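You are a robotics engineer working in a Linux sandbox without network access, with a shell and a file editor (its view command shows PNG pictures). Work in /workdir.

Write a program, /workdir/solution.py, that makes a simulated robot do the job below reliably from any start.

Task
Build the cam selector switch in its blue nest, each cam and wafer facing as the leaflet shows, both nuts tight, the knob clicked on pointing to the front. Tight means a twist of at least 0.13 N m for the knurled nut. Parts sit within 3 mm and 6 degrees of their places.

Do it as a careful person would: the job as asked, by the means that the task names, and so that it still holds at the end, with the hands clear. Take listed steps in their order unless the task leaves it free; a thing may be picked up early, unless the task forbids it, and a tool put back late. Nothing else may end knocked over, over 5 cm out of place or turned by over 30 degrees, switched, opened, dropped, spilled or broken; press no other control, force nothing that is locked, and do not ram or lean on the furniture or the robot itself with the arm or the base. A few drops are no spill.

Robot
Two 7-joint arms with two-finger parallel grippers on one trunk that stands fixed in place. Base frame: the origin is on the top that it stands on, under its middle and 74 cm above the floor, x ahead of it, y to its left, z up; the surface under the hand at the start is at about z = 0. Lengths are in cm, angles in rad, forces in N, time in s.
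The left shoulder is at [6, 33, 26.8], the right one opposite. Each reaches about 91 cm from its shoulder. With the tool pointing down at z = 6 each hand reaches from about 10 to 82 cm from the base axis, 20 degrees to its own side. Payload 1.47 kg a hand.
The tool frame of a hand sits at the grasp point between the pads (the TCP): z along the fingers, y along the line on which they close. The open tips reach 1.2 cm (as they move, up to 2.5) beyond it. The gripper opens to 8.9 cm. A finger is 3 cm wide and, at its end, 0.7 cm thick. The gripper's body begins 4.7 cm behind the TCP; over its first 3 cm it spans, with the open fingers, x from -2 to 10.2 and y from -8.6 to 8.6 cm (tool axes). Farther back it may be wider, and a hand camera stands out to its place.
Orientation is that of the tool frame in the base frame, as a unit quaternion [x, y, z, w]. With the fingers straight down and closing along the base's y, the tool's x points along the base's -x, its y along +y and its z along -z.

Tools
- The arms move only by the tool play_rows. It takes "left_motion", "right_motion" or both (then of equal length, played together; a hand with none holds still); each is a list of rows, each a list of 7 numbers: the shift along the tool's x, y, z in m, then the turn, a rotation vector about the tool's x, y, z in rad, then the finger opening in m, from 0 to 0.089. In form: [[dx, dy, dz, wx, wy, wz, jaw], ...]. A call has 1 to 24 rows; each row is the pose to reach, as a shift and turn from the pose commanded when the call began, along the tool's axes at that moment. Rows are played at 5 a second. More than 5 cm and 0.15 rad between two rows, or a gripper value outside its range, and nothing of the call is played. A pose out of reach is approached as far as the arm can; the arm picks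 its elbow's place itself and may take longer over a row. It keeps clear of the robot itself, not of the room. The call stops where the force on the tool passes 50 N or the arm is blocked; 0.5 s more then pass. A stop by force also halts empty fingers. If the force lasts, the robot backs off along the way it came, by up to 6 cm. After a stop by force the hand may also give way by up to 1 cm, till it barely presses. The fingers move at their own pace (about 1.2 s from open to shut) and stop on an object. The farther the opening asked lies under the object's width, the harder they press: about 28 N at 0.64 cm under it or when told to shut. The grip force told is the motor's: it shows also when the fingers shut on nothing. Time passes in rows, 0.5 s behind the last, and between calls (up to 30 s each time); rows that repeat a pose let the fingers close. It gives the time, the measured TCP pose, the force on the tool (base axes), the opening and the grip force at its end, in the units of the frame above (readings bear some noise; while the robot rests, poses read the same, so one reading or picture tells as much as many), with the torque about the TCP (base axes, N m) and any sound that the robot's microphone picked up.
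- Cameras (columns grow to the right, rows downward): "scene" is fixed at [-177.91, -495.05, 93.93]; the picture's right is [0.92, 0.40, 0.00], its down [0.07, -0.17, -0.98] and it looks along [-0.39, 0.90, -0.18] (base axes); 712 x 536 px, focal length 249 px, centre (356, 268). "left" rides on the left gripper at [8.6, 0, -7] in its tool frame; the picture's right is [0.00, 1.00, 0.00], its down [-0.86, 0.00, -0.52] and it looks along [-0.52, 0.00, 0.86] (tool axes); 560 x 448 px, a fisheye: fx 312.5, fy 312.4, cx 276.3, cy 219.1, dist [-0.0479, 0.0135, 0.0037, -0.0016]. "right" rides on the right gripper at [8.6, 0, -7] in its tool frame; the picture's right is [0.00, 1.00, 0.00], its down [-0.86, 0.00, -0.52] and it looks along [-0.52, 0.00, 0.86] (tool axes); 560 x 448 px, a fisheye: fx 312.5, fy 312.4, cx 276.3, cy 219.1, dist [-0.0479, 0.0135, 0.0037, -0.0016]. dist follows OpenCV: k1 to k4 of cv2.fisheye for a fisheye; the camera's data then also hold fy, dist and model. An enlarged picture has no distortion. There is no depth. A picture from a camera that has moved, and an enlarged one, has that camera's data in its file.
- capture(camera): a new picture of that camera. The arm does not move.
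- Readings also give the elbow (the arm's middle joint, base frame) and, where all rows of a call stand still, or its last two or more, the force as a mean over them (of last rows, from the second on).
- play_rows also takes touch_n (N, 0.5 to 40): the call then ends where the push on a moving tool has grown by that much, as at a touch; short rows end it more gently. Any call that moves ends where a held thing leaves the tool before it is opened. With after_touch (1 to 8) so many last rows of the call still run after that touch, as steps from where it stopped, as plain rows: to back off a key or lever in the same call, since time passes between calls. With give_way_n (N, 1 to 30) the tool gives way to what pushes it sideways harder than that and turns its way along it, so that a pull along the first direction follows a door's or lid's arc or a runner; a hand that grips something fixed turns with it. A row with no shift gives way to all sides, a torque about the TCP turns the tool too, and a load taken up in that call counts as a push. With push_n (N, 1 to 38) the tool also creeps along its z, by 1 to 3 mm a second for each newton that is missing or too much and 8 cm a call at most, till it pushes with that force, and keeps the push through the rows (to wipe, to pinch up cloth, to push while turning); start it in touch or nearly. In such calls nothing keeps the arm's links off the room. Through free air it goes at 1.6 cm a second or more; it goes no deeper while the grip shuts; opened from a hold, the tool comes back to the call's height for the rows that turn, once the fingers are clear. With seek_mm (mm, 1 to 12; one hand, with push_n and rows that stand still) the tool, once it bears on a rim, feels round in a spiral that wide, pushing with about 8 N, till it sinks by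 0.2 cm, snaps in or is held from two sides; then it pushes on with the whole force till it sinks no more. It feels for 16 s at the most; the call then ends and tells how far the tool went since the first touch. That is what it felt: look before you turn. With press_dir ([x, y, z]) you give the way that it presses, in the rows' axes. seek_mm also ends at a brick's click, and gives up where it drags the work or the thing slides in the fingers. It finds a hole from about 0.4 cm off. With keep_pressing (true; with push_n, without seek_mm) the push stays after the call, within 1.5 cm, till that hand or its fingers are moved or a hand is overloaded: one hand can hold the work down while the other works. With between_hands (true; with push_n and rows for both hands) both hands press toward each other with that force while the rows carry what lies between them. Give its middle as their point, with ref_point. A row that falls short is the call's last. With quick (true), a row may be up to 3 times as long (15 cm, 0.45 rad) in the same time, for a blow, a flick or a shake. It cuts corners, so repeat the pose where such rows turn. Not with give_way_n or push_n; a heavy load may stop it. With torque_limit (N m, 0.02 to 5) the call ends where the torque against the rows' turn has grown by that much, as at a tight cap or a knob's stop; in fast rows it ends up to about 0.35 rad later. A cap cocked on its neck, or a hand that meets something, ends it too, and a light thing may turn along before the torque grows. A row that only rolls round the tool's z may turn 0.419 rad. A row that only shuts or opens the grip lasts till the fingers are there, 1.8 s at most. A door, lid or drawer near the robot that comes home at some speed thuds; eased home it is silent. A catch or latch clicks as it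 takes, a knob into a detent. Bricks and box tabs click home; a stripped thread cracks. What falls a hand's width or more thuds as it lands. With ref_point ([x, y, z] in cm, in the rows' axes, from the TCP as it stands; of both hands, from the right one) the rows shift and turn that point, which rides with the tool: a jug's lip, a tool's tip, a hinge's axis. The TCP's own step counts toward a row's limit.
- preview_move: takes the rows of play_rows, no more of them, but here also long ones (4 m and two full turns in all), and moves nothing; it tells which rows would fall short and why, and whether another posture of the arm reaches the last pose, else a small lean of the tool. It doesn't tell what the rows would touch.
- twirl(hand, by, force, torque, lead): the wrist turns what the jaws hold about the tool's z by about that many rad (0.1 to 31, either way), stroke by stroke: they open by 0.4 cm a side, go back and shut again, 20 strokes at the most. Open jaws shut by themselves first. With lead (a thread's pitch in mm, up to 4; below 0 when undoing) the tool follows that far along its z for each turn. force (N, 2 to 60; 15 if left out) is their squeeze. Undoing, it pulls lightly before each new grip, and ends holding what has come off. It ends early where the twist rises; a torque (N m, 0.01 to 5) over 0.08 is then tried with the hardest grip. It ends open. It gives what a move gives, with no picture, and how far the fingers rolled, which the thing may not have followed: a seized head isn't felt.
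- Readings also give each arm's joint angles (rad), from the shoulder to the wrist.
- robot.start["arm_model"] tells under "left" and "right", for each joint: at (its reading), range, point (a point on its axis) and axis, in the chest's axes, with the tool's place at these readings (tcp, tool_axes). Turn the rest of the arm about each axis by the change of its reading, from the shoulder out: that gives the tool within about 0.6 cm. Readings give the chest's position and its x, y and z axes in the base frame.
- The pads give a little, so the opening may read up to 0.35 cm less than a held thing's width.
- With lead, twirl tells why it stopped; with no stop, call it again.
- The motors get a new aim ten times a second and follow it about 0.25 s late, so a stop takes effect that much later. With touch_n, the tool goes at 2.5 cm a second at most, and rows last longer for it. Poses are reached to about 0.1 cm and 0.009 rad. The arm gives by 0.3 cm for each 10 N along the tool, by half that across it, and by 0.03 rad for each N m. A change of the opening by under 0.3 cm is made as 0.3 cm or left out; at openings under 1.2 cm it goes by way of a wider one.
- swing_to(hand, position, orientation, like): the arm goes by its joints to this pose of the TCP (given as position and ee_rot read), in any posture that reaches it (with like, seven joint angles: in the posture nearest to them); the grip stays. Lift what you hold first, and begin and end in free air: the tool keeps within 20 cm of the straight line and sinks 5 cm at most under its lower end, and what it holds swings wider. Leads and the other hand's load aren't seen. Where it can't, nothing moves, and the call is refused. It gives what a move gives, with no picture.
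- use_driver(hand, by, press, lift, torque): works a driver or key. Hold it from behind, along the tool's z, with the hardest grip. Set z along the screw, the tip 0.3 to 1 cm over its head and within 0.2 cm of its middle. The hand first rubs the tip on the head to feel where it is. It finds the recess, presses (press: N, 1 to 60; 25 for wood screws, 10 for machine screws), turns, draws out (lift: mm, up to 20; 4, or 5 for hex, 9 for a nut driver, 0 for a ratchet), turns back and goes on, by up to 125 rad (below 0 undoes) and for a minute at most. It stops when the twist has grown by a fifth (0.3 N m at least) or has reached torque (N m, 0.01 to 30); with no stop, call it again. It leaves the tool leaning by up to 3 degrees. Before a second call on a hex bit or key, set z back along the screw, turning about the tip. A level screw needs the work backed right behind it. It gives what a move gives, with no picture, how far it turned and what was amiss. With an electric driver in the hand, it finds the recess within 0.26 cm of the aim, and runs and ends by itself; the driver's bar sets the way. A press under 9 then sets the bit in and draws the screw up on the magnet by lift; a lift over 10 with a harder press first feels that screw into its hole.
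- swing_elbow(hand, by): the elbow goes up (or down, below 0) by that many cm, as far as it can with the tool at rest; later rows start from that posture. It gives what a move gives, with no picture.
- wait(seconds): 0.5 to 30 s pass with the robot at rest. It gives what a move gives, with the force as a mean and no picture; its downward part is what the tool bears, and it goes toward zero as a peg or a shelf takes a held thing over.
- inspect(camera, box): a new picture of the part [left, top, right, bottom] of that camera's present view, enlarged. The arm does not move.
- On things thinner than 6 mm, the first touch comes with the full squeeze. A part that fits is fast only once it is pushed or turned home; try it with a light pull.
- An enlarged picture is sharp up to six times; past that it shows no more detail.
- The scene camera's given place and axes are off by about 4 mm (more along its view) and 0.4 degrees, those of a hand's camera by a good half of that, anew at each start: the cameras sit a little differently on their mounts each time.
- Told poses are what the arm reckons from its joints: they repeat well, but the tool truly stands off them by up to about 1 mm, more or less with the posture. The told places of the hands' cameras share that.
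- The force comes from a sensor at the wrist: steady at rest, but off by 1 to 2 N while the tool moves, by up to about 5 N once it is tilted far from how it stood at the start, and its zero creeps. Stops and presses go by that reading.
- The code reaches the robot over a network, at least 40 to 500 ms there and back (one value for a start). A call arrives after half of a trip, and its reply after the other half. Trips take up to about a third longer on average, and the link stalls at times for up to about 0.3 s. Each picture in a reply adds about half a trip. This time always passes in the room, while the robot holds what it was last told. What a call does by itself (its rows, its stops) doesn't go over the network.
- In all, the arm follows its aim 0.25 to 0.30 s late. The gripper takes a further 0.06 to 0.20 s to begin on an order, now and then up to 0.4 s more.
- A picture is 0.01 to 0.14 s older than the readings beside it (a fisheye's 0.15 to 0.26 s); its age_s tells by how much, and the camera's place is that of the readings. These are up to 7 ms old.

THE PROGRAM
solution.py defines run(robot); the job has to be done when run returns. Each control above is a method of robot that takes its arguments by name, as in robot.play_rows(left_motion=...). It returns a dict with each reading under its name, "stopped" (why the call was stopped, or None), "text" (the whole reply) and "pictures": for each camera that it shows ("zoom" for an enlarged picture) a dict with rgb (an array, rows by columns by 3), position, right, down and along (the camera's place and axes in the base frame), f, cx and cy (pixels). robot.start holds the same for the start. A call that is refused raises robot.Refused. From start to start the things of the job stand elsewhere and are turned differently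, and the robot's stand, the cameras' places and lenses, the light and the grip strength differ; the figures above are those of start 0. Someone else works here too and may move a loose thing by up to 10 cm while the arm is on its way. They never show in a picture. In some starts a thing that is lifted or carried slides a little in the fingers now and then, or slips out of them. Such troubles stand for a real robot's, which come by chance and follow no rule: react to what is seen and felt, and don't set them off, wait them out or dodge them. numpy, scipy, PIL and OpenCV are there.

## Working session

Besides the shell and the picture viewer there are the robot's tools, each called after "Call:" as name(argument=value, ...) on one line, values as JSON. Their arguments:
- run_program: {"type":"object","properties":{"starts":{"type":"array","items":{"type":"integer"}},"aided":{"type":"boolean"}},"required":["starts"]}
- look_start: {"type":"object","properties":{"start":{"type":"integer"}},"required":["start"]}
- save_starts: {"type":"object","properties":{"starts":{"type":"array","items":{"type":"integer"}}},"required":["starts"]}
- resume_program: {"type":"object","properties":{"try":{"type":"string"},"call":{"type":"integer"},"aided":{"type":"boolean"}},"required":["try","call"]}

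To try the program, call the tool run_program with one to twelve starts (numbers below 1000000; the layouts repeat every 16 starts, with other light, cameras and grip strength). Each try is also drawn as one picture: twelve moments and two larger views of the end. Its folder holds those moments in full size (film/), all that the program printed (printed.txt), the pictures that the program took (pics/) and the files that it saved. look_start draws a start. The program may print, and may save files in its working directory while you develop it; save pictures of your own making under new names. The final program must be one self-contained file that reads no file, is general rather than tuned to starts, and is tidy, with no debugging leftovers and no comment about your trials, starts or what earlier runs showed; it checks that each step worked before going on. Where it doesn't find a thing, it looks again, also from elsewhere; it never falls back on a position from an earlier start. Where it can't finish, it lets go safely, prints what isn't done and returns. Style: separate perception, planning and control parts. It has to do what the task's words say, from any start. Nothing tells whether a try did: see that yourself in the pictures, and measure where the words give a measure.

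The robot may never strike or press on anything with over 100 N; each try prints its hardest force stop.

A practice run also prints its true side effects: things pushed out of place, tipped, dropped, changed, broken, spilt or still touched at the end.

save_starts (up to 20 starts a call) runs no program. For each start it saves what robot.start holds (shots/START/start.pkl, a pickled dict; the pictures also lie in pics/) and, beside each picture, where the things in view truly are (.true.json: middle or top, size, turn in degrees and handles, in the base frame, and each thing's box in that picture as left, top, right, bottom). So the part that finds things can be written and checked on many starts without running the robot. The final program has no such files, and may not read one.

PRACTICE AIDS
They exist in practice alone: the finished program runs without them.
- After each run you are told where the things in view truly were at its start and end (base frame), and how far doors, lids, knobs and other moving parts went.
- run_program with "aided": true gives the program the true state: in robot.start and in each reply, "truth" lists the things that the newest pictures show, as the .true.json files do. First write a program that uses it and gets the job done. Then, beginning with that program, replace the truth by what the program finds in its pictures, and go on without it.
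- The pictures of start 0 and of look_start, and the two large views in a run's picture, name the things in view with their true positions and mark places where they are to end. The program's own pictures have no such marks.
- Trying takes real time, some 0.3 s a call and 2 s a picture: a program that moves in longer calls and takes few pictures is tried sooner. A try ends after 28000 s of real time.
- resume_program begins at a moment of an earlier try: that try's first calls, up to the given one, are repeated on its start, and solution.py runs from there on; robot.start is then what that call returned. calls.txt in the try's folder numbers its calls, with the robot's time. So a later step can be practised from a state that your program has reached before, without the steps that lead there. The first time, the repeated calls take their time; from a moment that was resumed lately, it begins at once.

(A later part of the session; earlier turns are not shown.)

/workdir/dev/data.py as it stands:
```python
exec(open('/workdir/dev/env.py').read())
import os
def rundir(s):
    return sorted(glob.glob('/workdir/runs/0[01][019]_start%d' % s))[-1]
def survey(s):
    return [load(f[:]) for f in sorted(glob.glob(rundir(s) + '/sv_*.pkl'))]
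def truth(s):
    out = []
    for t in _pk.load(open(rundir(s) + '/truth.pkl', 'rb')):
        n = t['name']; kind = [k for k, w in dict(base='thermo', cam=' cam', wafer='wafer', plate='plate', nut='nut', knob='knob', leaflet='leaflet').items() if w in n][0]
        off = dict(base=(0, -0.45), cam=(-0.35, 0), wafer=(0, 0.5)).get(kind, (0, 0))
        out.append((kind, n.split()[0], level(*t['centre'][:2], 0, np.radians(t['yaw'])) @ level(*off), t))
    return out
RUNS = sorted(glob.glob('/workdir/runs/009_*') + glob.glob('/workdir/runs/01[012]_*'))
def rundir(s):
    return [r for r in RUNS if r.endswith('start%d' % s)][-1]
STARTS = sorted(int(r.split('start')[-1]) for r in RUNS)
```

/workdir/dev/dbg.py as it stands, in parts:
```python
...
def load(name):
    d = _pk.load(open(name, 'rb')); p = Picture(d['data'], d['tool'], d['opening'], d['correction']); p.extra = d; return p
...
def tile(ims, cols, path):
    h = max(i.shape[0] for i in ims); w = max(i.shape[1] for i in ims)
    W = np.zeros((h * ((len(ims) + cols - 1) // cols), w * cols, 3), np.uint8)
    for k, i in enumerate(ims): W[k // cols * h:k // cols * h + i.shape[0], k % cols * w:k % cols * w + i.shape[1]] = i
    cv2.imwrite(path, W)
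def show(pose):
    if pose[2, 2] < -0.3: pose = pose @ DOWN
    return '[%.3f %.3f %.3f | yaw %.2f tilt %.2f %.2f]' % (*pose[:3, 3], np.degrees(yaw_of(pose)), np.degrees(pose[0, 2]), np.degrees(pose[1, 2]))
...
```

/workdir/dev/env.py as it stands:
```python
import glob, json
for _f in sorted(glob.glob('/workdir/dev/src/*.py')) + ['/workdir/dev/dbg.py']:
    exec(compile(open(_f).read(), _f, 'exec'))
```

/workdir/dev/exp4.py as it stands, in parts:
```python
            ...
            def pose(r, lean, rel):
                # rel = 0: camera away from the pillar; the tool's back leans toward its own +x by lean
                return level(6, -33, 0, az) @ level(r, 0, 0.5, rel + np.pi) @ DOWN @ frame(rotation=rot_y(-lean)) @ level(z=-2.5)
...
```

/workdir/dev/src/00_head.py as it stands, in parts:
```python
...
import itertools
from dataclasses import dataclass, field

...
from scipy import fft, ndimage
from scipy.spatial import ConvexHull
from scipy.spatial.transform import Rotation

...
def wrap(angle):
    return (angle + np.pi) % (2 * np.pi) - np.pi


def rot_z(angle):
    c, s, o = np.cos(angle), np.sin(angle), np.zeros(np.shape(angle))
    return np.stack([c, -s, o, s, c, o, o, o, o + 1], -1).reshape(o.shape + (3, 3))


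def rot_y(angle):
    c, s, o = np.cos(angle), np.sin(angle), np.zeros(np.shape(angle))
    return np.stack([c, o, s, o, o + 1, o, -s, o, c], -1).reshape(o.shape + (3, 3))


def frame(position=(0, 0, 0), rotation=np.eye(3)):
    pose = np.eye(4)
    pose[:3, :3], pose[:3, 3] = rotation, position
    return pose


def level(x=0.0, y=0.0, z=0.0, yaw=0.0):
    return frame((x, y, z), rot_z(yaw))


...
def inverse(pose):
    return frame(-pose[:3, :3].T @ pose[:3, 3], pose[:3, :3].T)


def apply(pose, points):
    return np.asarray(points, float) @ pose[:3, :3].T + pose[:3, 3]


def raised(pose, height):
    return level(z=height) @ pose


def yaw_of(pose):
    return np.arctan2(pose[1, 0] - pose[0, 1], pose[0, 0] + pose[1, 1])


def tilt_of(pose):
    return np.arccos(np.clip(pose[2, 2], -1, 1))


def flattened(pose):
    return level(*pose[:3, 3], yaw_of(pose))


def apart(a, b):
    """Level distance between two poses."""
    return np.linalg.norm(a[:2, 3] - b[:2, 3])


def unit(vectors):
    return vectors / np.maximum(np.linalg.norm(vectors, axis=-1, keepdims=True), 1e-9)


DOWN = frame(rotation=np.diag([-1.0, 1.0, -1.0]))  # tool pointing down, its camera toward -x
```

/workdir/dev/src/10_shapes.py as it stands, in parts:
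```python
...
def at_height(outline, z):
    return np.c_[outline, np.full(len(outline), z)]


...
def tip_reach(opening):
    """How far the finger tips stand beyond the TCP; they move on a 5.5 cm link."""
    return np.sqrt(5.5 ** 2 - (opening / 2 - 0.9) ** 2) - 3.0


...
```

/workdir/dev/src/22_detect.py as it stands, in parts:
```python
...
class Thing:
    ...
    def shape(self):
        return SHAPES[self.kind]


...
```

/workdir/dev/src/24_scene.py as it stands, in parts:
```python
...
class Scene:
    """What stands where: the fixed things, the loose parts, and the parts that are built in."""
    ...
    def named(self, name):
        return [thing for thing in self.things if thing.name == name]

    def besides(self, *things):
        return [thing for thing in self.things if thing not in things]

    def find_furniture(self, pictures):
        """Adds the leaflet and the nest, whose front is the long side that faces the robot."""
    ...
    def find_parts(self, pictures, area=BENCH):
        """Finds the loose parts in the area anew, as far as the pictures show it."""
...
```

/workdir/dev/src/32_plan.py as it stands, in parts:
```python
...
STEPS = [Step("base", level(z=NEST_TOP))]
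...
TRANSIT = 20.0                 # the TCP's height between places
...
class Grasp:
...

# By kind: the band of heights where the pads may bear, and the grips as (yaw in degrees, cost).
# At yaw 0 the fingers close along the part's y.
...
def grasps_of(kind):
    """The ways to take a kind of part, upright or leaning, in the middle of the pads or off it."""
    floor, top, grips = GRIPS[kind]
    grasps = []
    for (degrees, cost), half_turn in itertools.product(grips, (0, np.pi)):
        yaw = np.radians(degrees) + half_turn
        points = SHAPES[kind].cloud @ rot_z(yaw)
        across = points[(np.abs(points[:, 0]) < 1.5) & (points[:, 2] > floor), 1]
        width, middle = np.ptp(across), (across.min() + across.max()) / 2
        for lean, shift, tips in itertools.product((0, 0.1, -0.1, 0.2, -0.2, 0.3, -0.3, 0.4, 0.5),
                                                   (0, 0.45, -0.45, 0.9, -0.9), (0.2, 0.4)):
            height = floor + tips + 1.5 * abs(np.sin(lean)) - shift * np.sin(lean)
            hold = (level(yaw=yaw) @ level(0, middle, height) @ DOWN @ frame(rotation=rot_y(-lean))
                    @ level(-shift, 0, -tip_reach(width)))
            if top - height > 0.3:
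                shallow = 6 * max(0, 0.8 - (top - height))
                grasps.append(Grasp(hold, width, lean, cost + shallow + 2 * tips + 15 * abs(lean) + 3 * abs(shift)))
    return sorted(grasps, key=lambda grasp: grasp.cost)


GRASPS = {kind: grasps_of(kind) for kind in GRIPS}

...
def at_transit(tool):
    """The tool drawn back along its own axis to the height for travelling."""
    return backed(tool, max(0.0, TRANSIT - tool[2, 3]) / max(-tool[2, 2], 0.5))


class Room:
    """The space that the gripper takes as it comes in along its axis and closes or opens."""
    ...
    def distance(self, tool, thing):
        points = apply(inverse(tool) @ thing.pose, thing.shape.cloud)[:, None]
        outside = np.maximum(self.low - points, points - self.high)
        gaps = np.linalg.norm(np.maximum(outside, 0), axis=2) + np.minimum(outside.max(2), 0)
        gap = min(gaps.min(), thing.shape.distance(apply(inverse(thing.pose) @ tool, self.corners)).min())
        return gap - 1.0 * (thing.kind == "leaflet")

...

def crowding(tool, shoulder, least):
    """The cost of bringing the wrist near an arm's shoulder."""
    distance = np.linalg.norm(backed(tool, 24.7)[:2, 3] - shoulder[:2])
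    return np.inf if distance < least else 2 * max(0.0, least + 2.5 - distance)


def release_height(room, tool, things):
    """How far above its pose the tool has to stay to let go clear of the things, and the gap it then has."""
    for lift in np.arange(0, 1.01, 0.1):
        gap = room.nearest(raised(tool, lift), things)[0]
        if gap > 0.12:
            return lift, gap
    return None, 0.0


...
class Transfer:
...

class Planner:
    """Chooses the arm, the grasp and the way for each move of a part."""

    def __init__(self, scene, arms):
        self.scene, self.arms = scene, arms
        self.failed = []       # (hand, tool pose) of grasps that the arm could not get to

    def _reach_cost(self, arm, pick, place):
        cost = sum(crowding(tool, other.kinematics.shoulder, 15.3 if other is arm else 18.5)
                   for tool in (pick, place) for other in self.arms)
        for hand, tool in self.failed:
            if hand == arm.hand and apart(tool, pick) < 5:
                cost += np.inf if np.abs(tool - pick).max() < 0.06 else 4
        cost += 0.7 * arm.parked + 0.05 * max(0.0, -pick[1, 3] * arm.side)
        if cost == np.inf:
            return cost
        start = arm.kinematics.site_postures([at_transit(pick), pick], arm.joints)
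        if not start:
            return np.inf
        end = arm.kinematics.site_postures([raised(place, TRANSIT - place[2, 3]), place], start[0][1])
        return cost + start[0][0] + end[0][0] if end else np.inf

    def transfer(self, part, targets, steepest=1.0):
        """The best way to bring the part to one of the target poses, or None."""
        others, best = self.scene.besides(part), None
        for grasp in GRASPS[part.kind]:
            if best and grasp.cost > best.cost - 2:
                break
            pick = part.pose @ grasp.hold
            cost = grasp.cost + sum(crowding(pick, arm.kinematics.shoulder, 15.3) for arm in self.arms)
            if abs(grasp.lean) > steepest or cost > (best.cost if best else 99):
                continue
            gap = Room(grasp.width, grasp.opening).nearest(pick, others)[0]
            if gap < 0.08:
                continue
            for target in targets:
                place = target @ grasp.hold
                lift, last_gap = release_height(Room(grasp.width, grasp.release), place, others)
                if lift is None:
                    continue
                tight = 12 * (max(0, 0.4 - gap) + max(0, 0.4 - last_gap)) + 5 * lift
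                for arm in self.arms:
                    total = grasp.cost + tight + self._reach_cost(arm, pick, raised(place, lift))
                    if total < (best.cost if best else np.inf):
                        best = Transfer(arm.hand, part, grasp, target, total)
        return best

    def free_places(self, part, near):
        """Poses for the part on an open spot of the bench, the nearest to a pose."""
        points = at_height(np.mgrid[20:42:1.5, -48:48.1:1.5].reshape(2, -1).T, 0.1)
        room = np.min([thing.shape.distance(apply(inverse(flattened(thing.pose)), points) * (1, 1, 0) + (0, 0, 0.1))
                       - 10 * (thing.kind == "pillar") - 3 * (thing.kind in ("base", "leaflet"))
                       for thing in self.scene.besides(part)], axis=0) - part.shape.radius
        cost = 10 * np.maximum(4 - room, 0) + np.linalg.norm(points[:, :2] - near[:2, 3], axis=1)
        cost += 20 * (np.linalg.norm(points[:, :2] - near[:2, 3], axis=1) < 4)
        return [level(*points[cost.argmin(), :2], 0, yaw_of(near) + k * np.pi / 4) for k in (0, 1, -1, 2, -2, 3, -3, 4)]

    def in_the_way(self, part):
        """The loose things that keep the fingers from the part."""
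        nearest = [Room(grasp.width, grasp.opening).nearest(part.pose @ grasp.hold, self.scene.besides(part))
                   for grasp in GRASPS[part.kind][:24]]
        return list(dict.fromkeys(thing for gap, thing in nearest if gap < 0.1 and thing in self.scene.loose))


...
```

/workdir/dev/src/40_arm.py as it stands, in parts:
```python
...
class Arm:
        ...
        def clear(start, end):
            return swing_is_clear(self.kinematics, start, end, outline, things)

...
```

```bash
cd /workdir; cp -r dev/src dev/src_v1; cat > dev/src/30_kin.py <<'EOF'
# ======================================================================================
# Planning
# ======================================================================================


class Kinematics:
    """One arm with its elbow up and its wrist unflipped: a ball shoulder, an offset elbow and an offset wrist."""

    UPPER, FORE, HAND = np.array([5.25, 0, 29.3]), np.array([-7.75, 0, 34.25]), np.array([-7.6, 0, 24.68])
    FLANGE = np.diag([-1.0, -1.0, 1.0])
    # Balls that cover the hand, as x, y, z in the tool frame and a radius.
    BALLS = np.array([(0, 0, 0, 3.2), (0, 4, -7, 4.8), (0, -4, -7, 4.8), (8.6, 0, -7, 2.8), (0, 0, -16, 5.0),
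                      (0, 0, -24.7, 5.5)])

    def __init__(self, start, hand):
        model = start["arm_model"][hand]
        self.shoulder = np.add(start["chest position"], model["point"][0])
        self.limits = np.array(model["range"])
        sense = np.sign(model["axis"][0][2])
        self.senses = np.array([sense, 1, sense, 1, sense, 1, sense])
        x, y, z = self.shoulder
        # The robot itself, with the other arm parked, as upright capsules: x, y, bottom, top and radius.
        self.body = np.array([(x, y, 0, z, 6), (x, y, z, z, 10), (0, 0, 0, 70, 6),
                              (x, -y, 0, z, 6), (x, -y, z, z, 12), (x, -y, z, z + 25, 9)])

    def forward(self, joints):
        """Elbows, wrists and tool poses for rows of joint angles."""
        angles = np.atleast_2d(joints) * self.senses
        turns = [rot_z(angles[:, 0])]
        for i in range(1, 7):
            turns.append(turns[-1] @ (rot_y if i % 2 else rot_z)(angles[:, i]))
        elbows = self.shoulder + turns[2] @ self.UPPER
        wrists = elbows + turns[3] @ self.FORE
        tools = np.tile(np.eye(4), (len(angles), 1, 1))
        tools[:, :3, :3], tools[:, :3, 3] = turns[6] @ self.FLANGE, wrists + turns[5] @ self.HAND
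        return elbows, wrists, tools

    def tool_at(self, joints):
        return self.forward(joints)[2][0]

    def clearance(self, joints):
        """How far the hand and the forearm stay from the rest of the robot, for rows of joint angles."""
        elbows, wrists, tools = self.forward(joints)
        hand = np.einsum("nij,kj->nki", tools[:, :3, :3], self.BALLS[:, :3]) + tools[:, None, :3, 3]
        balls = np.concatenate([hand, np.stack([wrists, (2 * wrists + elbows) / 3], 1)], 1)[:, :, None]
        across = np.linalg.norm(balls[..., :2] - self.body[:, :2], axis=-1)
        beyond = balls[..., 2] - np.clip(balls[..., 2], self.body[:, 2], self.body[:, 3])
        return (np.hypot(across, beyond) - self.body[:, 4] - np.r_[self.BALLS[:, 3], 5.5, 5.5][:, None]).min((1, 2))

    def postures(self, tool):
        """The postures that reach the tool pose, for a grid of angles of the last joint."""
        roll = np.linspace(-3.0, 3.0, 121)
        hand = tool[:3, :3] @ self.FLANGE @ rot_z(-roll)
        span = tool[:3, 3] - hand @ self.HAND - self.shoulder
        upper, fore = np.linalg.norm(self.UPPER), np.linalg.norm(self.FORE)
        cosine = ((span ** 2).sum(1) - upper ** 2 - fore ** 2) / (2 * upper * fore)
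        elbow = (np.arccos(np.clip(cosine, -1, 1)) + np.arctan2(self.UPPER[0], self.UPPER[2])
                 - np.arctan2(self.FORE[0], self.FORE[2]))
        in_fore, in_hand = rot_y(-elbow) @ self.UPPER + self.FORE, np.einsum("nji,nj->ni", hand, span)
        sine = -in_hand[:, 1] / in_fore[:, 0]
        turn = np.arcsin(np.clip(sine, -1, 1))
        bend = wrap(np.arctan2(in_fore[:, 0] * np.cos(turn), in_fore[:, 2]) - np.arctan2(in_hand[:, 0], in_hand[:, 2]))
        ball = hand @ rot_y(-bend) @ rot_z(-turn) @ rot_y(-elbow)
        solved = (np.abs(cosine) < 1) & (np.abs(sine) < 0.97) & (bend > 0.1)
        found = np.vstack([np.c_[np.arctan2(s * ball[:, 1, 2], s * ball[:, 0, 2]),
                                 s * np.arccos(np.clip(ball[:, 2, 2], -1, 1)),
                                 np.arctan2(s * ball[:, 2, 1], -s * ball[:, 2, 0]),
                                 elbow, turn, bend, roll][solved] for s in SIDES]) * self.senses
        return found[(self.margins(found).min(1) > 0.04) & (np.abs(found[:, [0, 2]]).max(1) < 2.6)]

    def margins(self, joints):
        return np.minimum(joints - self.limits[:, 0], self.limits[:, 1] - joints)

    def strain(self, joints):
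        """How awkward postures are: joints near their ends, a stretched or swung elbow, little room to the body."""
        wanted = np.array([0.5, 0.3, 0.5, 0.25, 0.3, 0.3, 0.4])
        cramped = (np.maximum(1 - self.margins(joints) / wanted, 0) ** 2).sum(1)
        elbows, wrists, _ = self.forward(joints)
        sideways = unit(np.cross(wrists - self.shoulder, (0, 0, 1)))
        swung = ((elbows - self.shoulder) * sideways).sum(1) / 10
        low = np.maximum(38 - elbows[:, 2], 0) / 5
        stretched = np.maximum(0.8 - joints[:, 3], 0) / 0.15
        wound = (joints[:, 0] ** 2 + joints[:, 2] ** 2) / 8
        room = self.clearance(joints)
        close = np.maximum(2 - room, 0) ** 2 + 100 * (room < -0.2)
        return 8 * cramped + swung ** 2 + low ** 2 + stretched ** 2 + wound + 1.5 * close

    def site_postures(self, tools, near):
        """Postures for the first tool pose from which the others follow smoothly, with costs; the best come first."""
        first = last = self.postures(tools[0])
        if not len(first):
            return []
        cost = self.strain(first)
        for tool in tools[1:]:
            following = self.postures(tool)
            if not len(following):
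                return []
            last = following[np.linalg.norm(last[:, None] - following, axis=2).argmin(1)]
            cost = np.maximum(cost, self.strain(last)) + 100 * (np.abs(last - first).max(1) > 1.1)
        cost = cost + 0.1 * np.abs(first - near).sum(1)
        chosen = []
        for i in np.argsort(cost):
            if cost[i] < 16 and all(np.abs(first[i] - other).max() > 0.6 for _, other in chosen):
                chosen.append((cost[i], first[i]))
        return chosen[:3]

    def raised_posture(self, azimuth, roll=0.0, reach=0.0):
        """The hand upright and high over the bench, at that bearing from the shoulder."""
        return np.array([azimuth * self.senses[0], reach - 0.35, 0, 2.2 - reach, 0, np.pi - 1.85, roll])

    def azimuth(self, joints):
        x, y, _ = self.forward(joints)[1][0] - self.shoulder
        return np.arctan2(y, x)


class Router:
    """Finds a chain of swings to a posture on which the hand and its load stay clear."""

    def __init__(self, kinematics, outline, things):
        self.kinematics, self.outline, self.things = kinematics, outline, things
        self.refused = []      # swings, as start and end, that the robot would not make

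    def _is_clear(self, start, end):
        if any(np.abs(start - a).max() < 0.25 and np.abs(end - b).max() < 0.05 for a, b in self.refused):
            return False
        joints = np.linspace(start, end, 24)
        _, wrists, tools = self.kinematics.forward(joints)
        path, room = tools[:, :3, 3], self.kinematics.clearance(joints)
        chord = path[-1] - path[0]
        nearest = path[0] + np.clip((path - path[0]) @ chord / (chord @ chord + 1e-9), 0, 1)[:, None] * chord
        if (np.linalg.norm(path - nearest, axis=1).max() > 17 or path[:, 2].min() < path[[0, -1], 2].min() - 3
                or room.min() < min(2.0, room[0], room[-1]) - 0.3):
            return False
        points = np.vstack([apply(tool, self.outline) for tool in tools])
        for thing in self.things:
            if thing.kind == "leaflet":
                gaps = [thing.shape.distance(apply(inverse(thing.pose), p)).min() for p in (points, wrists)]
                if gaps[0] < 1 or gaps[1] < 8:
                    return False
            elif thing.kind == "base":
                over = np.linalg.norm(points[:, :2] - thing.pose[:2, 3], axis=1) < 8
                if (points[over, 2] < thing.pose[2, 3] + SHAFT_TOP + 2.5).any():
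                    return False
        return points[:, 2].min() > 5

    def route(self, start, end):
        """The postures to swing to, one after another, or None."""
        if self._is_clear(start, end):
            return [end]
        first, last = self.kinematics.azimuth(start), self.kinematics.azimuth(end)
        stops = [start, end] + [self.kinematics.raised_posture(azimuth, roll)
                                for azimuth in (first, last, (first + last) / 2, 0.0)
                                for roll in (start[6], end[6], 0.0)]
        lengths = np.array([[1.5 + np.abs(a - b).max() + 0.2 * np.abs(a - b).sum() for b in stops] for a in stops])
        while True:
            distances, before = csgraph.dijkstra(lengths, indices=0, return_predecessors=True)
            if distances[1] > 999:
                return None
            chain = [1]
            while chain[0]:
                chain.insert(0, before[chain[0]])
            blocked = [(a, b) for a, b in zip(chain, chain[1:]) if not self._is_clear(stops[a], stops[b])]
            if not blocked:
                return [stops[i] for i in chain[1:]]
            lengths[tuple(np.transpose(blocked))] = 1000


EOF
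python3 - <<'EOF'
p='/workdir/dev/src/00_head.py'; s=open(p).read()
s=s.replace("from scipy.spatial import ConvexHull\n","from scipy.sparse import csgraph\nfrom scipy.spatial import ConvexHull\n").replace("from dataclasses import dataclass, field","from dataclasses import dataclass")
open(p,'w').write(s)
EOF
cat > /tmp/k.py <<'EOF'
exec(open('/workdir/dev/data.py').read())
start=_pk.load(open('/workdir/shots/0/start.pkl','rb'))
K={h:Kinematics(start,h) for h in ('left','right')}
k=K['left']
for reach in (0,0.3,0.5,0.6): print(reach, show(k.tool_at(k.raised_posture(0,0,reach))), show(k.tool_at(k.raised_posture(1.4,0,reach))))
for s in range(16):
    pics=survey(s) if s in STARTS else None
    if pics is None: continue
    sc=Scene([a.shoulder for a in K.values()]); sc.find_furniture(pics); sc.find_parts(pics)
    n=sc.named('nest')[0]
    print(s,'nest',show(n.pose),'r',[round(np.linalg.norm(n.pose[:2,3]-a.shoulder[:2]),1) for a in K.values()],'leaflet',sc.named('leaflet')[0].pose[:2,3].round(1), len(sc.loose), 'pole %.1f'%min(np.linalg.norm(t.pose[:2,3]) for t in sc.loose))
    _pk.dump([(t.name,t.kind,t.pose,t in sc.fixed) for t in sc.things],open('/workdir/dev/scene%d.pkl'%s,'wb'))
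EOF
python3 /tmp/k.py; python3 -c "
exec(open('/workdir/dev/data.py').read()); print(STARTS)"
```

```text
0 [43.554 33.010 29.445 | yaw 180.00 tilt -0.00 0.00] [12.391 70.008 29.445 | yaw -99.79 tilt -0.00 -0.00]
0.3 [52.449 33.010 29.647 | yaw 180.00 tilt -0.00 0.00] [13.903 78.773 29.647 | yaw -99.79 tilt -0.00 -0.00]
0.5 [58.239 33.010 28.307 | yaw 180.00 tilt -0.00 0.00] [14.887 84.479 28.307 | yaw -99.79 tilt -0.00 0.00]
0.6 [61.005 33.010 27.211 | yaw 180.00 tilt -0.00 0.00] [15.357 87.205 27.211 | yaw -99.79 tilt -0.00 -0.00]
0 nest [30.662 -2.947 0.000 | yaw -90.37 tilt 0.00 0.00] r [np.float64(43.6), np.float64(38.9)] leaflet [50.8 -8.9] 13 pole 14.8
1 nest [30.877 -13.022 0.000 | yaw -90.12 tilt 0.00 0.00] r [np.float64(52.3), np.float64(31.9)] leaflet [ 50.  -20.1] 13 pole 15.9
2 nest [30.542 -18.070 0.000 | yaw -89.96 tilt 0.00 0.00] r [np.float64(56.7), np.float64(28.7)] leaflet [ 50.5 -25.1] 13 pole 14.0
3 nest [30.496 -13.010 0.000 | yaw -90.19 tilt 0.00 0.00] r [np.float64(52.1), np.float64(31.6)] leaflet [ 49.8 -24.1] 13 pole 19.5
4 nest [30.441 -18.092 0.000 | yaw -90.46 tilt 0.00 0.00] r [np.float64(56.6), np.float64(28.6)] leaflet [ 47.2 -28.5] 13 pole 20.1
5 nest [30.396 -3.139 0.000 | yaw -89.78 tilt 0.00 0.00] r [np.float64(43.6), np.float64(38.5)] leaflet [ 47.1 -14. ] 13 pole 23.6
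6 nest [25.442 -8.007 0.000 | yaw -89.84 tilt 0.00 0.00] r [np.float64(45.4), np.float64(31.7)] leaflet [43.4 -6.1] 13 pole 12.4
7 nest [30.346 -18.080 0.000 | yaw -90.01 tilt 0.00 0.00] r [np.float64(56.6), np.float64(28.5)] leaflet [ 48.6 -21.4] 13 pole 16.6
8 nest [25.321 -18.012 0.000 | yaw -89.79 tilt 0.00 0.00] r [np.float64(54.6), np.float64(24.4)] leaflet [ 42.6 -10.8] 13 pole 15.0
9 nest [30.423 -2.927 0.000 | yaw -89.79 tilt 0.00 0.00] r [np.float64(43.4), np.float64(38.7)] leaflet [38.9 -9. ] 13 pole 14.2
10 nest [30.455 17.018 0.000 | yaw -90.11 tilt 0.00 0.00] r [np.float64(29.2), np.float64(55.7)] leaflet [51.2 19.1] 13 pole 11.2
11 nest [30.610 -12.997 0.000 | yaw -90.03 tilt 0.00 0.00] r [np.float64(52.2), np.float64(31.7)] leaflet [47.9  0.4] 13 pole 21.7
12 nest [30.466 -3.262 0.000 | yaw -90.18 tilt 0.00 0.00] r [np.float64(43.7), np.float64(38.5)] leaflet [48.5 -8.9] 13 pole 18.0
13 nest [30.714 -2.997 0.000 | yaw -90.54 tilt 0.00 0.00] r [np.float64(43.7), np.float64(38.9)] leaflet [50.2  1.4] 13 pole 18.5
14 nest [25.206 -7.801 0.000 | yaw -89.95 tilt 0.00 0.00] r [np.float64(45.1), np.float64(31.7)] leaflet [43.5 -8.8] 13 pole 17.2
15 nest [30.366 -3.018 0.000 | yaw -90.01 tilt 0.00 0.00] r [np.float64(43.5), np.float64(38.6)] leaflet [49.5 -0.2] 13 pole 20.0
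[0, 1, 2, 3, 4, 5, 6, 7, 8, 9, 10, 11, 12, 13, 14, 15, 16, 27, 28, 29, 30]
```

```bash
cd /workdir; python3 - <<'EOF'
p='/workdir/dev/src/30_kin.py'; s=open(p).read()
s=s.replace("return np.array([azimuth * self.senses[0], reach - 0.35, 0, 2.2 - reach, 0, np.pi - 1.85, roll])","return np.array([azimuth * self.senses[0], reach - 0.45, 0, 2.3 - reach, 0, np.pi - 1.85, roll])")
open(p,'w').write(s)
p='/workdir/dev/src/32_plan.py'; s=open(p).read()
s=s.replace("(0, 0.1, -0.1, 0.2, -0.2, 0.3, -0.3, 0.4, 0.5),\n                                                   (0, 0.45, -0.45, 0.9, -0.9), (0.2, 0.4)):","np.arange(-5, 7) / 10, (0, 0.45, -0.45, 0.9, -0.9), (0.2, 0.4)):")
a=s.index("def crowding("); b=s.index("def release_height(")
s=s[:a]+s[b:]
a=s.index("class Planner:")
s=s[:a]+'''class Planner:
    """Chooses the arm, the grasp and the way for each move of a part."""

    def __init__(self, scene, arms):
        self.scene, self.arms = scene, arms
        self.failed = []       # (hand, tool pose) where an arm did not get on

    def site_cost(self, arm, tools, near, spins=False):
        """The cost of working at the last of the tool poses, and the posture for the first."""
        cost = 0.0
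        for hand, tool in self.failed:
            if hand == arm.hand and apart(tool, tools[-1]) < 3:
                cost += 1.5 + 12 * (np.abs(tool - tools[-1])[:3, :3].max() < 0.08)
        for strain, posture in arm.kinematics.site_postures(tools, near):
            rolled = np.c_[np.tile(posture[:6], (13, 1)), np.linspace(-3, 3, 13)]
            if not spins or arm.kinematics.clearance(rolled).min() > 1:
                return cost + strain, posture
        return np.inf, None

    def transfer(self, part, targets, steepest=1.0, spins=False):
        """The best way to bring the part to one of the target poses, or None."""
        others, best = self.scene.besides(part), Transfer(None, part, None, None, 70.0)
        for grasp in GRASPS[part.kind]:
            if grasp.cost > best.cost - 2:
                break
            if abs(grasp.lean) > steepest:
                continue
            pick = part.pose @ grasp.hold
            starts = [(arm, *self.site_cost(arm, [at_transit(pick), pick], arm.joints)) for arm in self.arms]
            starts = [(arm, grasp.cost + cost + 0.7 * arm.parked, posture) for arm, cost, posture in starts]
            if min(cost for _, cost, _ in starts) > best.cost - 1:
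                continue
            gap = Room(grasp.width, grasp.opening).nearest(pick, others)[0]
            for target in targets if gap > 0.08 else ():
                place = target @ grasp.hold
                lift, last_gap = release_height(Room(grasp.width, grasp.release), place, others)
                for arm, cost, posture in starts if lift is not None else ():
                    cost += 12 * (max(0, 0.4 - gap) + max(0, 0.4 - last_gap)) + 5 * lift
                    if cost < best.cost:
                        cost += self.site_cost(arm, [raised(place, TRANSIT - place[2, 3]), place], posture, spins)[0]
                    if cost < best.cost:
                        best = Transfer(arm.hand, part, grasp, target, cost)
        return best if best.hand else None

    def free_places(self, part, near):
        """Poses for the part on open spots of the bench that both suit the arms and are near a pose."""
        points = at_height(np.mgrid[18:42:1.5, -48:48.1:1.5].reshape(2, -1).T, 0.1)
        room = np.min([thing.shape.distance(apply(inverse(flattened(thing.pose)), points) * (1, 1, 0) + (0, 0, 0.1))
                       - 14 * (thing.kind == "pillar") - 3 * (thing.kind in ("base", "leaflet"))
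                       for thing in self.scene.besides(part)], axis=0) - part.shape.radius
        cost = 10 * np.maximum(4 - room, 0) + np.linalg.norm(points[:, :2] - near[:2, 3], axis=1)
        places = []
        for _ in range(2):
            spot = points[cost.argmin()]
            places += [level(*spot[:2], 0, yaw_of(near) + k * np.pi / 4) for k in (0, 1, -1, 2, -2, 3, -3, 4)]
            cost += 100 * (np.linalg.norm(points - spot, axis=1) < 10)
        return places

    def set_down_places(self, arm):
        """The poses in which the arm can set its load on the bench; the best come first."""
        rated = []
        for place in self.free_places(arm.load, arm.tool @ inverse(arm.hold)):
            tool = place @ arm.hold
            if Room(arm.grasp.width, arm.grasp.release).nearest(tool, self.scene.things)[0] > 0.1:
                rated.append((self.site_cost(arm, [at_transit(tool), tool], arm.joints)[0], place))
        return [place for cost, place in sorted(rated, key=lambda pair: pair[0]) if cost < np.inf]

    def lying_on(self, part, target):
        """The loose things that take the room which the part needs at its target."""
        return [thing for thing in self.scene.loose if thing is not part and apart(thing.pose, target) < 12
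                and part.shape.distance(apply(inverse(target) @ thing.pose, thing.shape.cloud)).min() < 0.3]

    def in_the_way(self, part):
        """The loose things that keep the fingers from the part."""
        nearest = [Room(grasp.width, grasp.opening).nearest(part.pose @ grasp.hold, self.scene.besides(part))
                   for grasp in GRASPS[part.kind][:24]]
        return list(dict.fromkeys(thing for gap, thing in nearest if gap < 0.1 and thing in self.scene.loose))


'''
open(p,'w').write(s)
EOF
cat > /tmp/t.py <<'EOF'
exec(open('/workdir/dev/env.py').read())
import time, sys
start=_pk.load(open('/workdir/shots/0/start.pkl','rb'))
class A: pass
arms=[]
for h in ('left','right'):
    a=A(); a.hand=h; a.kinematics=Kinematics(start,h); a.joints=np.array(start[h+'_joint angles']); a.parked=False; arms.append(a)
def scene(s):
    sc=Scene([a.kinematics.shoulder for a in arms]); sc.fixed=[]
    for n,k,p,f in _pk.load(open('/workdir/dev/scene%d.pkl'%s,'rb')):
        (sc.fixed if f else sc.loose).append(Thing(n,k,p))
    for t in sc.loose:
        if tilt_of(t.pose)<0.06: t.pose=level(*t.pose[:2,3],t.pose[2,3]*(t.kind=='plate'),yaw_of(t.pose))
    return sc
if __name__=='__main__':
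  for s in map(int,sys.argv[1:]):
    sc=scene(s); P=Planner(sc,arms); print('start',s)
    for step in STEPS:
        anchor=sc.built[0] if sc.built else sc.named('nest')[0]
        targets=[anchor.pose@step.seat@level(yaw=2*np.pi*k/step.turns) for k in range(step.turns)]
        part=sorted([t for t in sc.loose if t.name==step.name], key=lambda p: apart(p.pose,anchor.pose))[0]
        nut=part.kind=='nut'
        t=time.time(); plan=P.transfer(part,targets,0.0 if nut else 0.25,nut); tag=''
        on=P.lying_on(part,targets[0])
        if on: print('   lying on', [t.name for t in on])
        if plan is None:
            plan=P.transfer(part,P.free_places(part,part.pose)); tag='RELOCATE'
        if plan:
            g=plan.grasp; lift=release_height(Room(g.width,g.release),plan.target@g.hold,sc.besides(part))
            if plan.cost>9 or tag or time.time()-t>3: print('  %-10s %s %s cost %.1f lean %.1f gcost %.1f yaw %.0f lift %.1f gap %.2f  %.1fs'%(step.name,tag,plan.hand,plan.cost,g.lean,g.cost,np.degrees(yaw_of(g.hold@DOWN)),*lift,time.time()-t), part.pose[:2,3].round(1))
        else: print('  ',step.name,'NO PLAN',[t.name for t in P.in_the_way(part)], part.pose[:2,3].round(1), '%.1fs'%(time.time()-t))
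        sc.loose.remove(part); part.pose=targets[0]; sc.built.append(part)
EOF
(python3 /tmp/t.py 0 1 2 3 4 5 6 7 > /tmp/o1.txt 2>&1 &) ; python3 /tmp/t.py 8 9 10 11 12 13 14 15 > /tmp/o2.txt 2>&1; sleep 20; cat /tmp/o1.txt /tmp/o2.txt
```

```text
start 0
  red cam     right cost 4.4 lean 0.0 gcost 1.6 yaw -30 lift 0.0 gap 0.23  3.9s [ 31.8 -18.1]
  wafer       right cost 12.3 lean 0.1 gcost 5.5 yaw 180 lift 0.0 gap 0.40  0.5s [15.4 20.3]
  blue cam    left cost 13.3 lean 0.2 gcost 10.4 yaw -90 lift 0.0 gap 0.40  1.6s [ 19.  -31.5]
start 1
  red cam     left cost 11.8 lean 0.0 gcost 1.6 yaw -150 lift 0.0 gap 0.23  7.1s [ 20.9 -24.1]
  blue cam   RELOCATE right cost 13.1 lean 0.5 gcost 11.9 yaw -173 lift 0.0 gap 0.45  3.2s [ 13.7 -45. ]
   plate NO PLAN [] [ 42.3 -16.8] 2.7s
  nut        RELOCATE left cost 7.4 lean -0.2 gcost 5.6 yaw 30 lift 0.0 gap 0.60  3.9s [ 26.9 -34.9]
start 2
  red cam    RELOCATE left cost 21.4 lean 0.5 gcost 15.9 yaw -90 lift 0.0 gap 0.45  4.0s [ 14.8 -32. ]
  blue cam   RELOCATE right cost 15.1 lean 0.6 gcost 13.7 yaw -173 lift 0.0 gap 0.45  3.5s [ 16.6 -38.2]
  green cam   right cost 20.6 lean -0.2 gcost 6.4 yaw 30 lift 0.0 gap 0.40  1.6s [ 19.7 -43.7]
start 3
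  red cam    RELOCATE left cost 16.7 lean 0.4 gcost 9.8 yaw -150 lift 0.0 gap 0.45  4.3s [ 14.2 -27.9]
  blue cam   RELOCATE right cost 25.2 lean 0.6 gcost 17.7 yaw 90 lift 0.0 gap 0.45  3.7s [ 14.9 -35.9]
  wafer       right cost 12.8 lean 0.1 gcost 8.9 yaw 90 lift 0.0 gap 0.40  0.6s [13.3 18.6]
  green cam   right cost 20.9 lean 0.2 gcost 6.4 yaw 30 lift 0.0 gap 0.40  1.7s [ 22.4 -39.3]
  nut        RELOCATE left cost 4.5 lean 0.1 gcost 3.2 yaw 180 lift 0.0 gap 0.60  1.0s [ 21.7 -24.2]
start 4
  red cam    RELOCATE left cost 19.0 lean 0.4 gcost 13.8 yaw 90 lift 0.0 gap 0.45  4.3s [ 15.2 -34.6]
  blue cam    right cost 11.4 lean -0.2 gcost 5.6 yaw 150 lift 0.0 gap 0.20  6.8s [ 20.5 -49. ]
  wafer       right cost 9.1 lean 0.0 gcost 6.5 yaw -90 lift 0.0 gap 0.40  0.4s [22.5 24.5]
  green cam   left cost 18.5 lean 0.2 gcost 8.8 yaw 90 lift 1.0 gap 0.15  2.7s [ 20.  -32.5]
   plate NO PLAN [] [ 27.4 -26.1] 2.9s
start 5
  red cam    RELOCATE left cost 15.0 lean 0.3 gcost 11.1 yaw -90 lift 0.0 gap 0.45  3.9s [ 15.7 -30.1]
  blue cam   RELOCATE left cost 9.8 lean 0.3 gcost 7.1 yaw -7 lift 0.0 gap 0.45  3.6s [ 11.9 -24. ]
  wafer       left cost 15.8 lean 0.2 gcost 6.2 yaw 0 lift 0.0 gap 0.40  0.7s [26.5 37.2]
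start 6
   red cam NO PLAN [] [  8.5 -25.2] 4.5s
  wafer       right cost 12.9 lean 0.2 gcost 6.2 yaw 180 lift 0.0 gap 0.40  0.5s [12.3 20. ]
  blue cam   RELOCATE right cost 14.0 lean 0.5 gcost 11.9 yaw -158 lift 0.0 gap 0.45  3.7s [ 19.5 -38. ]
  wafer       right cost 9.3 lean 0.0 gcost 6.5 yaw -90 lift 0.0 gap 0.40  0.3s [24.5 31.6]
  green cam   left cost 19.2 lean -0.1 gcost 11.2 yaw 90 lift 0.9 gap 0.19  6.9s [ 20.5 -19.3]
   plate NO PLAN [] [10.8 -6. ] 1.4s
  knob        right cost 14.6 lean -0.2 gcost 3.8 yaw 65 lift 0.0 gap 0.72  1.0s [ 16.3 -47.7]
start 7
  red cam    RELOCATE right cost 12.6 lean -0.4 gcost 9.8 yaw 22 lift 0.0 gap 0.45  3.9s [ 18.8 -43.1]
  blue cam    right cost 8.6 lean 0.2 gcost 4.8 yaw -173 lift 0.0 gap 0.20  3.7s [ 19.9 -50.1]
start 8
  base       RELOCATE left cost 8.5 lean 0.4 gcost 6.4 yaw 180 lift 0.0 gap 2.90  0.9s [ 10. -18.]
  red cam    RELOCATE right cost 14.9 lean 0.6 gcost 13.7 yaw -173 lift 0.0 gap 0.45  4.6s [ 16.6 -38.7]
  blue cam    right cost 10.3 lean 0.2 gcost 5.6 yaw -150 lift 0.0 gap 0.20  8.7s [ 22.3 -49.5]
  nut         right cost 9.7 lean 0.0 gcost 0.8 yaw -60 lift 0.0 gap 0.35  35.5s [ 33.3 -35.8]
start 9
  red cam     left cost 12.7 lean 0.2 gcost 10.4 yaw -90 lift 0.0 gap 0.40  3.8s [ 12.8 -19.5]
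  wafer       right cost 16.0 lean -0.2 gcost 8.4 yaw 0 lift 0.0 gap 0.33  1.4s [18.9 23.5]
  wafer       left cost 26.3 lean -0.2 gcost 13.1 yaw 90 lift 0.0 gap 0.40  0.5s [22.  39.3]
start 10
  base        right cost 13.2 lean 0.2 gcost 6.1 yaw 0 lift 0.0 gap 6.37  0.4s [ 8.8 16. ]
  red cam     left cost 12.9 lean 0.2 gcost 10.4 yaw -90 lift 0.0 gap 0.40  3.8s [11.1 -2. ]
  wafer      RELOCATE left cost 15.2 lean 0.5 gcost 11.7 yaw 0 lift 0.0 gap 0.45  1.1s [21.4 38.5]
start 11
  red cam    RELOCATE left cost 15.2 lean 0.5 gcost 11.9 yaw -30 lift 0.0 gap 0.45  4.1s [ 19.6 -35.1]
  green cam   left cost 9.2 lean -0.2 gcost 6.4 yaw -23 lift 0.0 gap 0.40  2.0s [ 26.9 -39.9]
  plate       left cost 9.9 lean -0.2 gcost 6.2 yaw 0 lift 0.0 gap 0.20  0.5s [ 14.4 -17. ]
start 12
  red cam     left cost 8.8 lean 0.0 gcost 4.4 yaw -90 lift 0.2 gap 0.21  5.1s [ 29. -21.]
  blue cam   RELOCATE right cost 15.5 lean 0.6 gcost 13.7 yaw -158 lift 0.0 gap 0.45  3.9s [ 18.2 -38.4]
  wafer       left cost 18.9 lean -0.2 gcost 6.2 yaw 0 lift 0.0 gap 0.40  0.5s [22.1 40.5]
   plate NO PLAN [] [ 15.1 -19.3] 0.7s
start 13
  red cam     left cost 14.4 lean 0.2 gcost 10.4 yaw -90 lift 0.0 gap 0.40  2.2s [ 18.4 -27.7]
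  wafer       right cost 13.5 lean 0.0 gcost 3.1 yaw 180 lift 0.3 gap 0.12  1.6s [10.8 15. ]
  blue cam   RELOCATE right cost 21.3 lean 0.6 gcost 17.7 yaw -90 lift 0.0 gap 0.45  3.8s [ 16.2 -35.8]
  wafer       left cost 13.2 lean 0.2 gcost 6.2 yaw 180 lift 0.0 gap 0.40  0.5s [23.9 42.1]
start 14
  red cam    RELOCATE left cost 11.8 lean 0.3 gcost 7.1 yaw -150 lift 0.0 gap 0.45  3.8s [ 15.9 -29.7]
  blue cam   RELOCATE right cost 14.0 lean -0.5 gcost 11.9 yaw 30 lift 0.0 gap 0.45  3.5s [ 18.4 -41.3]
  green cam   left cost 11.8 lean 0.2 gcost 6.4 yaw 158 lift 0.0 gap 0.40  1.2s [ 20.2 -36.2]
  wafer       left cost 25.6 lean -0.2 gcost 11.2 yaw 90 lift 0.0 gap 0.40  0.5s [23.  36.2]
start 15
  red cam    RELOCATE left cost 3.6 lean 0.1 gcost 2.4 yaw 172 lift 0.0 gap 0.45  11.0s [ 16.8 -18.5]
  wafer       right cost 12.5 lean 0.2 gcost 11.2 yaw -90 lift 0.0 gap 0.40  0.4s [20.2 26.8]
```

```bash
cd /workdir; python3 - <<'EOF'
p='/workdir/dev/src/32_plan.py'; s=open(p).read()
a=s.index("# By kind: the band of heights"); b=s.index("GRASPS = {kind")
s=s[:a]+'''# By kind, the grips: their yaws in degrees, the band of heights where the pads may bear, and a cost.
# At yaw 0 the fingers close along the part's y.
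GRIPS = {"base": [((0,), SHAFT_TOP - 2.8, SHAFT_TOP - 0.3, 0), ((90,), STUD_TOP, SHAFT_TOP - 0.3, 3)],
         "cam": [((-30, -22.5, -7.5, 7.5, 22.5, 30), 0, CAM_HEIGHT, 0), ((90,), 0, CAM_HEIGHT, 4)],
         "wafer": [((0,), 0, LAYER, 0), ((90,), 0, LAYER, 5)],
         "plate": [((0,), 0, 0.83, 0), ((75, 90, 105), PLATE_THICKNESS + 0.05, 1.42, 3)],
         "nut": [(range(0, 180, 30), 0.15, NUT_HEIGHT, 0)],
         "knob": [((90,), 0.4, KNOB_HEIGHT, 0), ((40, 65, 115, 140), 0.4, KNOB_HEIGHT, 0.6)]}


def grasps_of(kind):
    """The ways to take a kind of part, upright or leaning, in the middle of the pads or off it."""
    grasps = []
    for yaws, floor, top, cost in GRIPS[kind]:
        for yaw in np.radians([degrees + half for degrees in yaws for half in (0, 180)]):
            points = SHAPES[kind].cloud @ rot_z(yaw)
            across = points[(np.abs(points[:, 0]) < 1.5) & (points[:, 2] > floor), 1]
            width, middle = np.ptp(across), (across.min() + across.max()) / 2
            for lean, shift, tips in itertools.product(np.arange(-5, 7) / 10, (0, 0.45, -0.45, 0.9, -0.9), (0.2, 0.4)):
                height = floor + tips + 1.5 * abs(np.sin(lean)) - shift * np.sin(lean)
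                hold = (level(yaw=yaw) @ level(0, middle, height) @ DOWN @ frame(rotation=rot_y(-lean))
                        @ level(-shift, 0, -tip_reach(width)))
                if top - height > 0.3:
                    risk = 6 * max(0, 0.8 - (top - height)) + 2 * tips + 15 * abs(lean) + 3 * abs(shift)
                    grasps.append(Grasp(hold, width, lean, cost + risk))
    return sorted(grasps, key=lambda grasp: grasp.cost)


'''+s[b:]
open(p,'w').write(s)
EOF
cat > /tmp/u.py <<'EOF'
__name__='x'; exec(open('/tmp/t.py').read())
for s,name in [(1,'plate'),(4,'plate'),(6,'red cam'),(6,'plate'),(12,'plate'),(15,'red cam'),(9,'plate'),(3,'plate')]:
    sc=scene(s); P=Planner(sc,arms); part=sc.named(name)[0]; others=sc.besides(part)
    print(s,name,show(part.pose),[(t.name,round(apart(t.pose,part.pose),1)) for t in others if apart(t.pose,part.pose)<10])
    rows=[]
    for g in GRASPS[part.kind]:
        pick=part.pose@g.hold
        gap,th=Room(g.width,g.opening).nearest(pick,others)
        c=[P.site_cost(a,[at_transit(pick),pick],a.joints)[0] for a in arms]
        cl=[max(a.kinematics.clearance(q).max() if len(q) else -9,-9) for a in arms for q in [a.kinematics.postures(pick)]]
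        rows.append((g.cost+min(min(c),50)+20*(gap<0.08)-min(max(cl),0),g.lean,round(np.degrees(yaw_of(g.hold@DOWN))),round(gap,2),th and th.name,np.round(c,1),np.round(cl,1)))
    for r in sorted(rows,key=lambda r:r[0])[:3]: print('   ',r)
    plan=P.transfer(part,P.free_places(part,part.pose)); print('   plan',plan and (plan.hand,round(plan.cost,1),show(plan.target)))
EOF
python3 /tmp/u.py
```

```text
1 plate [42.262 -16.829 -0.428 | yaw 112.38 tilt -4.77 -1.95] [('leaflet', np.float64(8.4))]
    (np.float64(3.776017894044616), np.float64(0.0), -105, np.float64(0.12), None, array([0.4, 2.2]), array([19.7, 11.8]))
    (np.float64(3.802360541463385), np.float64(0.0), -90, np.float64(0.15), None, array([0.4, 3.9]), array([19.7, 11.7]))
    (np.float64(3.8302017360138274), np.float64(0.0), -75, np.float64(0.12), None, array([0.4, 4.4]), array([19.7, 11.7]))
   plan ('right', np.float64(5.7), '[40.500 -16.500 0.000 | yaw 112.38 tilt 0.00 0.00]')
4 plate [27.440 -26.103 0.532 | yaw 49.49 tilt 5.33 6.28] [('nest', np.float64(8.6)), ('stand', np.float64(7.1)), ('green cam', np.float64(9.8)), ('nut', np.float64(9.3))]
    (np.float64(9.151951859724415), np.float64(-0.2), -90, np.float64(0.1), 'nest', array([0.7, 0.3]), array([9.8, 5.9]))
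    (np.float64(9.258145289342893), np.float64(-0.2), -105, np.float64(0.14), 'nest', array([1.5, 0.4]), array([9. , 4.8]))
    (np.float64(9.46273634895227), np.float64(0.2), 90, np.float64(0.1), 'nest', array([0.8, 0.6]), array([9.8, 5.8]))
   plan ('right', np.float64(12.5), '[40.500 -18.000 0.000 | yaw 49.49 tilt 0.00 0.00]')
6 red cam [8.513 -25.195 -0.000 | yaw -55.07 tilt 0.00 0.00] [('pillar', np.float64(8.2))]
    (np.float64(60.367276725432305), np.float64(0.2), -30, np.float64(0.3), 'pillar', array([inf, inf]), array([-3.7, -9. ]))
    (np.float64(61.8242230963775), np.float64(0.2), -30, np.float64(0.45), None, array([inf, inf]), array([-3.3, -9. ]))
    (np.float64(62.03698887605623), np.float64(0.2), -23, np.float64(0.45), None, array([inf, inf]), array([-3.5, -9. ]))
   plan None
6 plate [10.806 -6.002 -0.507 | yaw 98.71 tilt 3.97 -1.23] []
    (np.float64(5.587710725925852), np.float64(0.0), 75, np.float64(0.28), None, array([3.9, 1.5]), array([1.4, 1.4]))
    (np.float64(5.622190650527764), np.float64(0.1), 75, np.float64(0.08), None, array([0.8, 0.7]), array([2.3, 2.3]))
    (np.float64(6.733317911869251), np.float64(0.0), 75, np.float64(0.25), None, array([3.4, 1.3]), array([1.8, 1.8]))
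   plan ('right', np.float64(7.3), '[40.500 -43.500 0.000 | yaw 8.71 tilt 0.00 0.00]')
12 plate [15.141 -19.272 -0.052 | yaw 143.57 tilt -1.82 -3.01] []
    (np.float64(8.117526621345341), np.float64(0.2), 75, np.float64(0.71), None, array([0.8, inf]), array([ 2.5, -1.6]))
    (np.float64(8.151128818195374), np.float64(0.2), 90, np.float64(0.75), None, array([0.9, inf]), array([ 2.7, -1.5]))
    (np.float64(8.188307946119037), np.float64(0.2), 105, np.float64(0.74), None, array([0.9, inf]), array([ 2.6, -1.5]))
   plan ('left', np.float64(8.4), '[34.500 -27.000 0.000 | yaw -171.43 tilt 0.00 0.00]')
15 red cam [16.751 -18.510 -0.000 | yaw 55.21 tilt 0.00 0.00] [('stand', np.float64(8.5)), ('plate', np.float64(7.3))]
    (np.float64(3.1760406692112344), np.float64(0.1), 150, np.float64(0.45), None, array([0.8, inf]), array([ 3. , -1.4]))
    (np.float64(3.2067128169045906), np.float64(0.1), 158, np.float64(0.45), None, array([0.8, inf]), array([ 3.1, -1.3]))
    (np.float64(3.216574005526362), np.float64(0.1), 172, np.float64(0.45), None, array([0.8, inf]), array([ 3.3, -1.2]))
   plan ('left', np.float64(3.4), '[33.000 -15.000 0.000 | yaw 55.21 tilt 0.00 0.00]')
9 plate [30.256 -23.515 0.080 | yaw 123.85 tilt 5.03 -8.24] [('stand', np.float64(7.3)), ('blue cam', np.float64(8.5)), ('green cam', np.float64(6.1))]
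    (np.float64(2.003824207300952), np.float64(0.0), 180, np.float64(0.25), None, array([2.7, 0.6]), array([9.7, 3.8]))
    (np.float64(2.334734402500693), np.float64(0.0), 0, np.float64(0.25), None, array([1.6, 0.9]), array([9.7, 4. ]))
    (np.float64(3.2402732423727114), np.float64(0.0), 180, np.float64(0.17), None, array([6.7, 0.5]), array([9.9, 4.1]))
   plan ('right', np.float64(4.0), '[40.500 -40.500 0.000 | yaw 123.85 tilt 0.00 0.00]')
3 plate [36.483 -2.741 0.607 | yaw 83.58 tilt 0.12 7.97] []
    (np.float64(1.803936582589849), np.float64(0.0), 0, np.float64(0.8), None, array([0.4, 0.8]), array([17.1, 18.2]))
    (np.float64(1.9148392904673022), np.float64(0.0), 180, np.float64(0.8), None, array([0.7, 0.5]), array([16.6, 18.3]))
    (np.float64(3.128423914545948), np.float64(0.0), 0, np.float64(0.74), None, array([0.4, 0.8]), array([16.9, 18.5]))
   plan ('left', np.float64(2.0), '[40.500 6.000 0.000 | yaw 83.58 tilt 0.00 0.00]')
```

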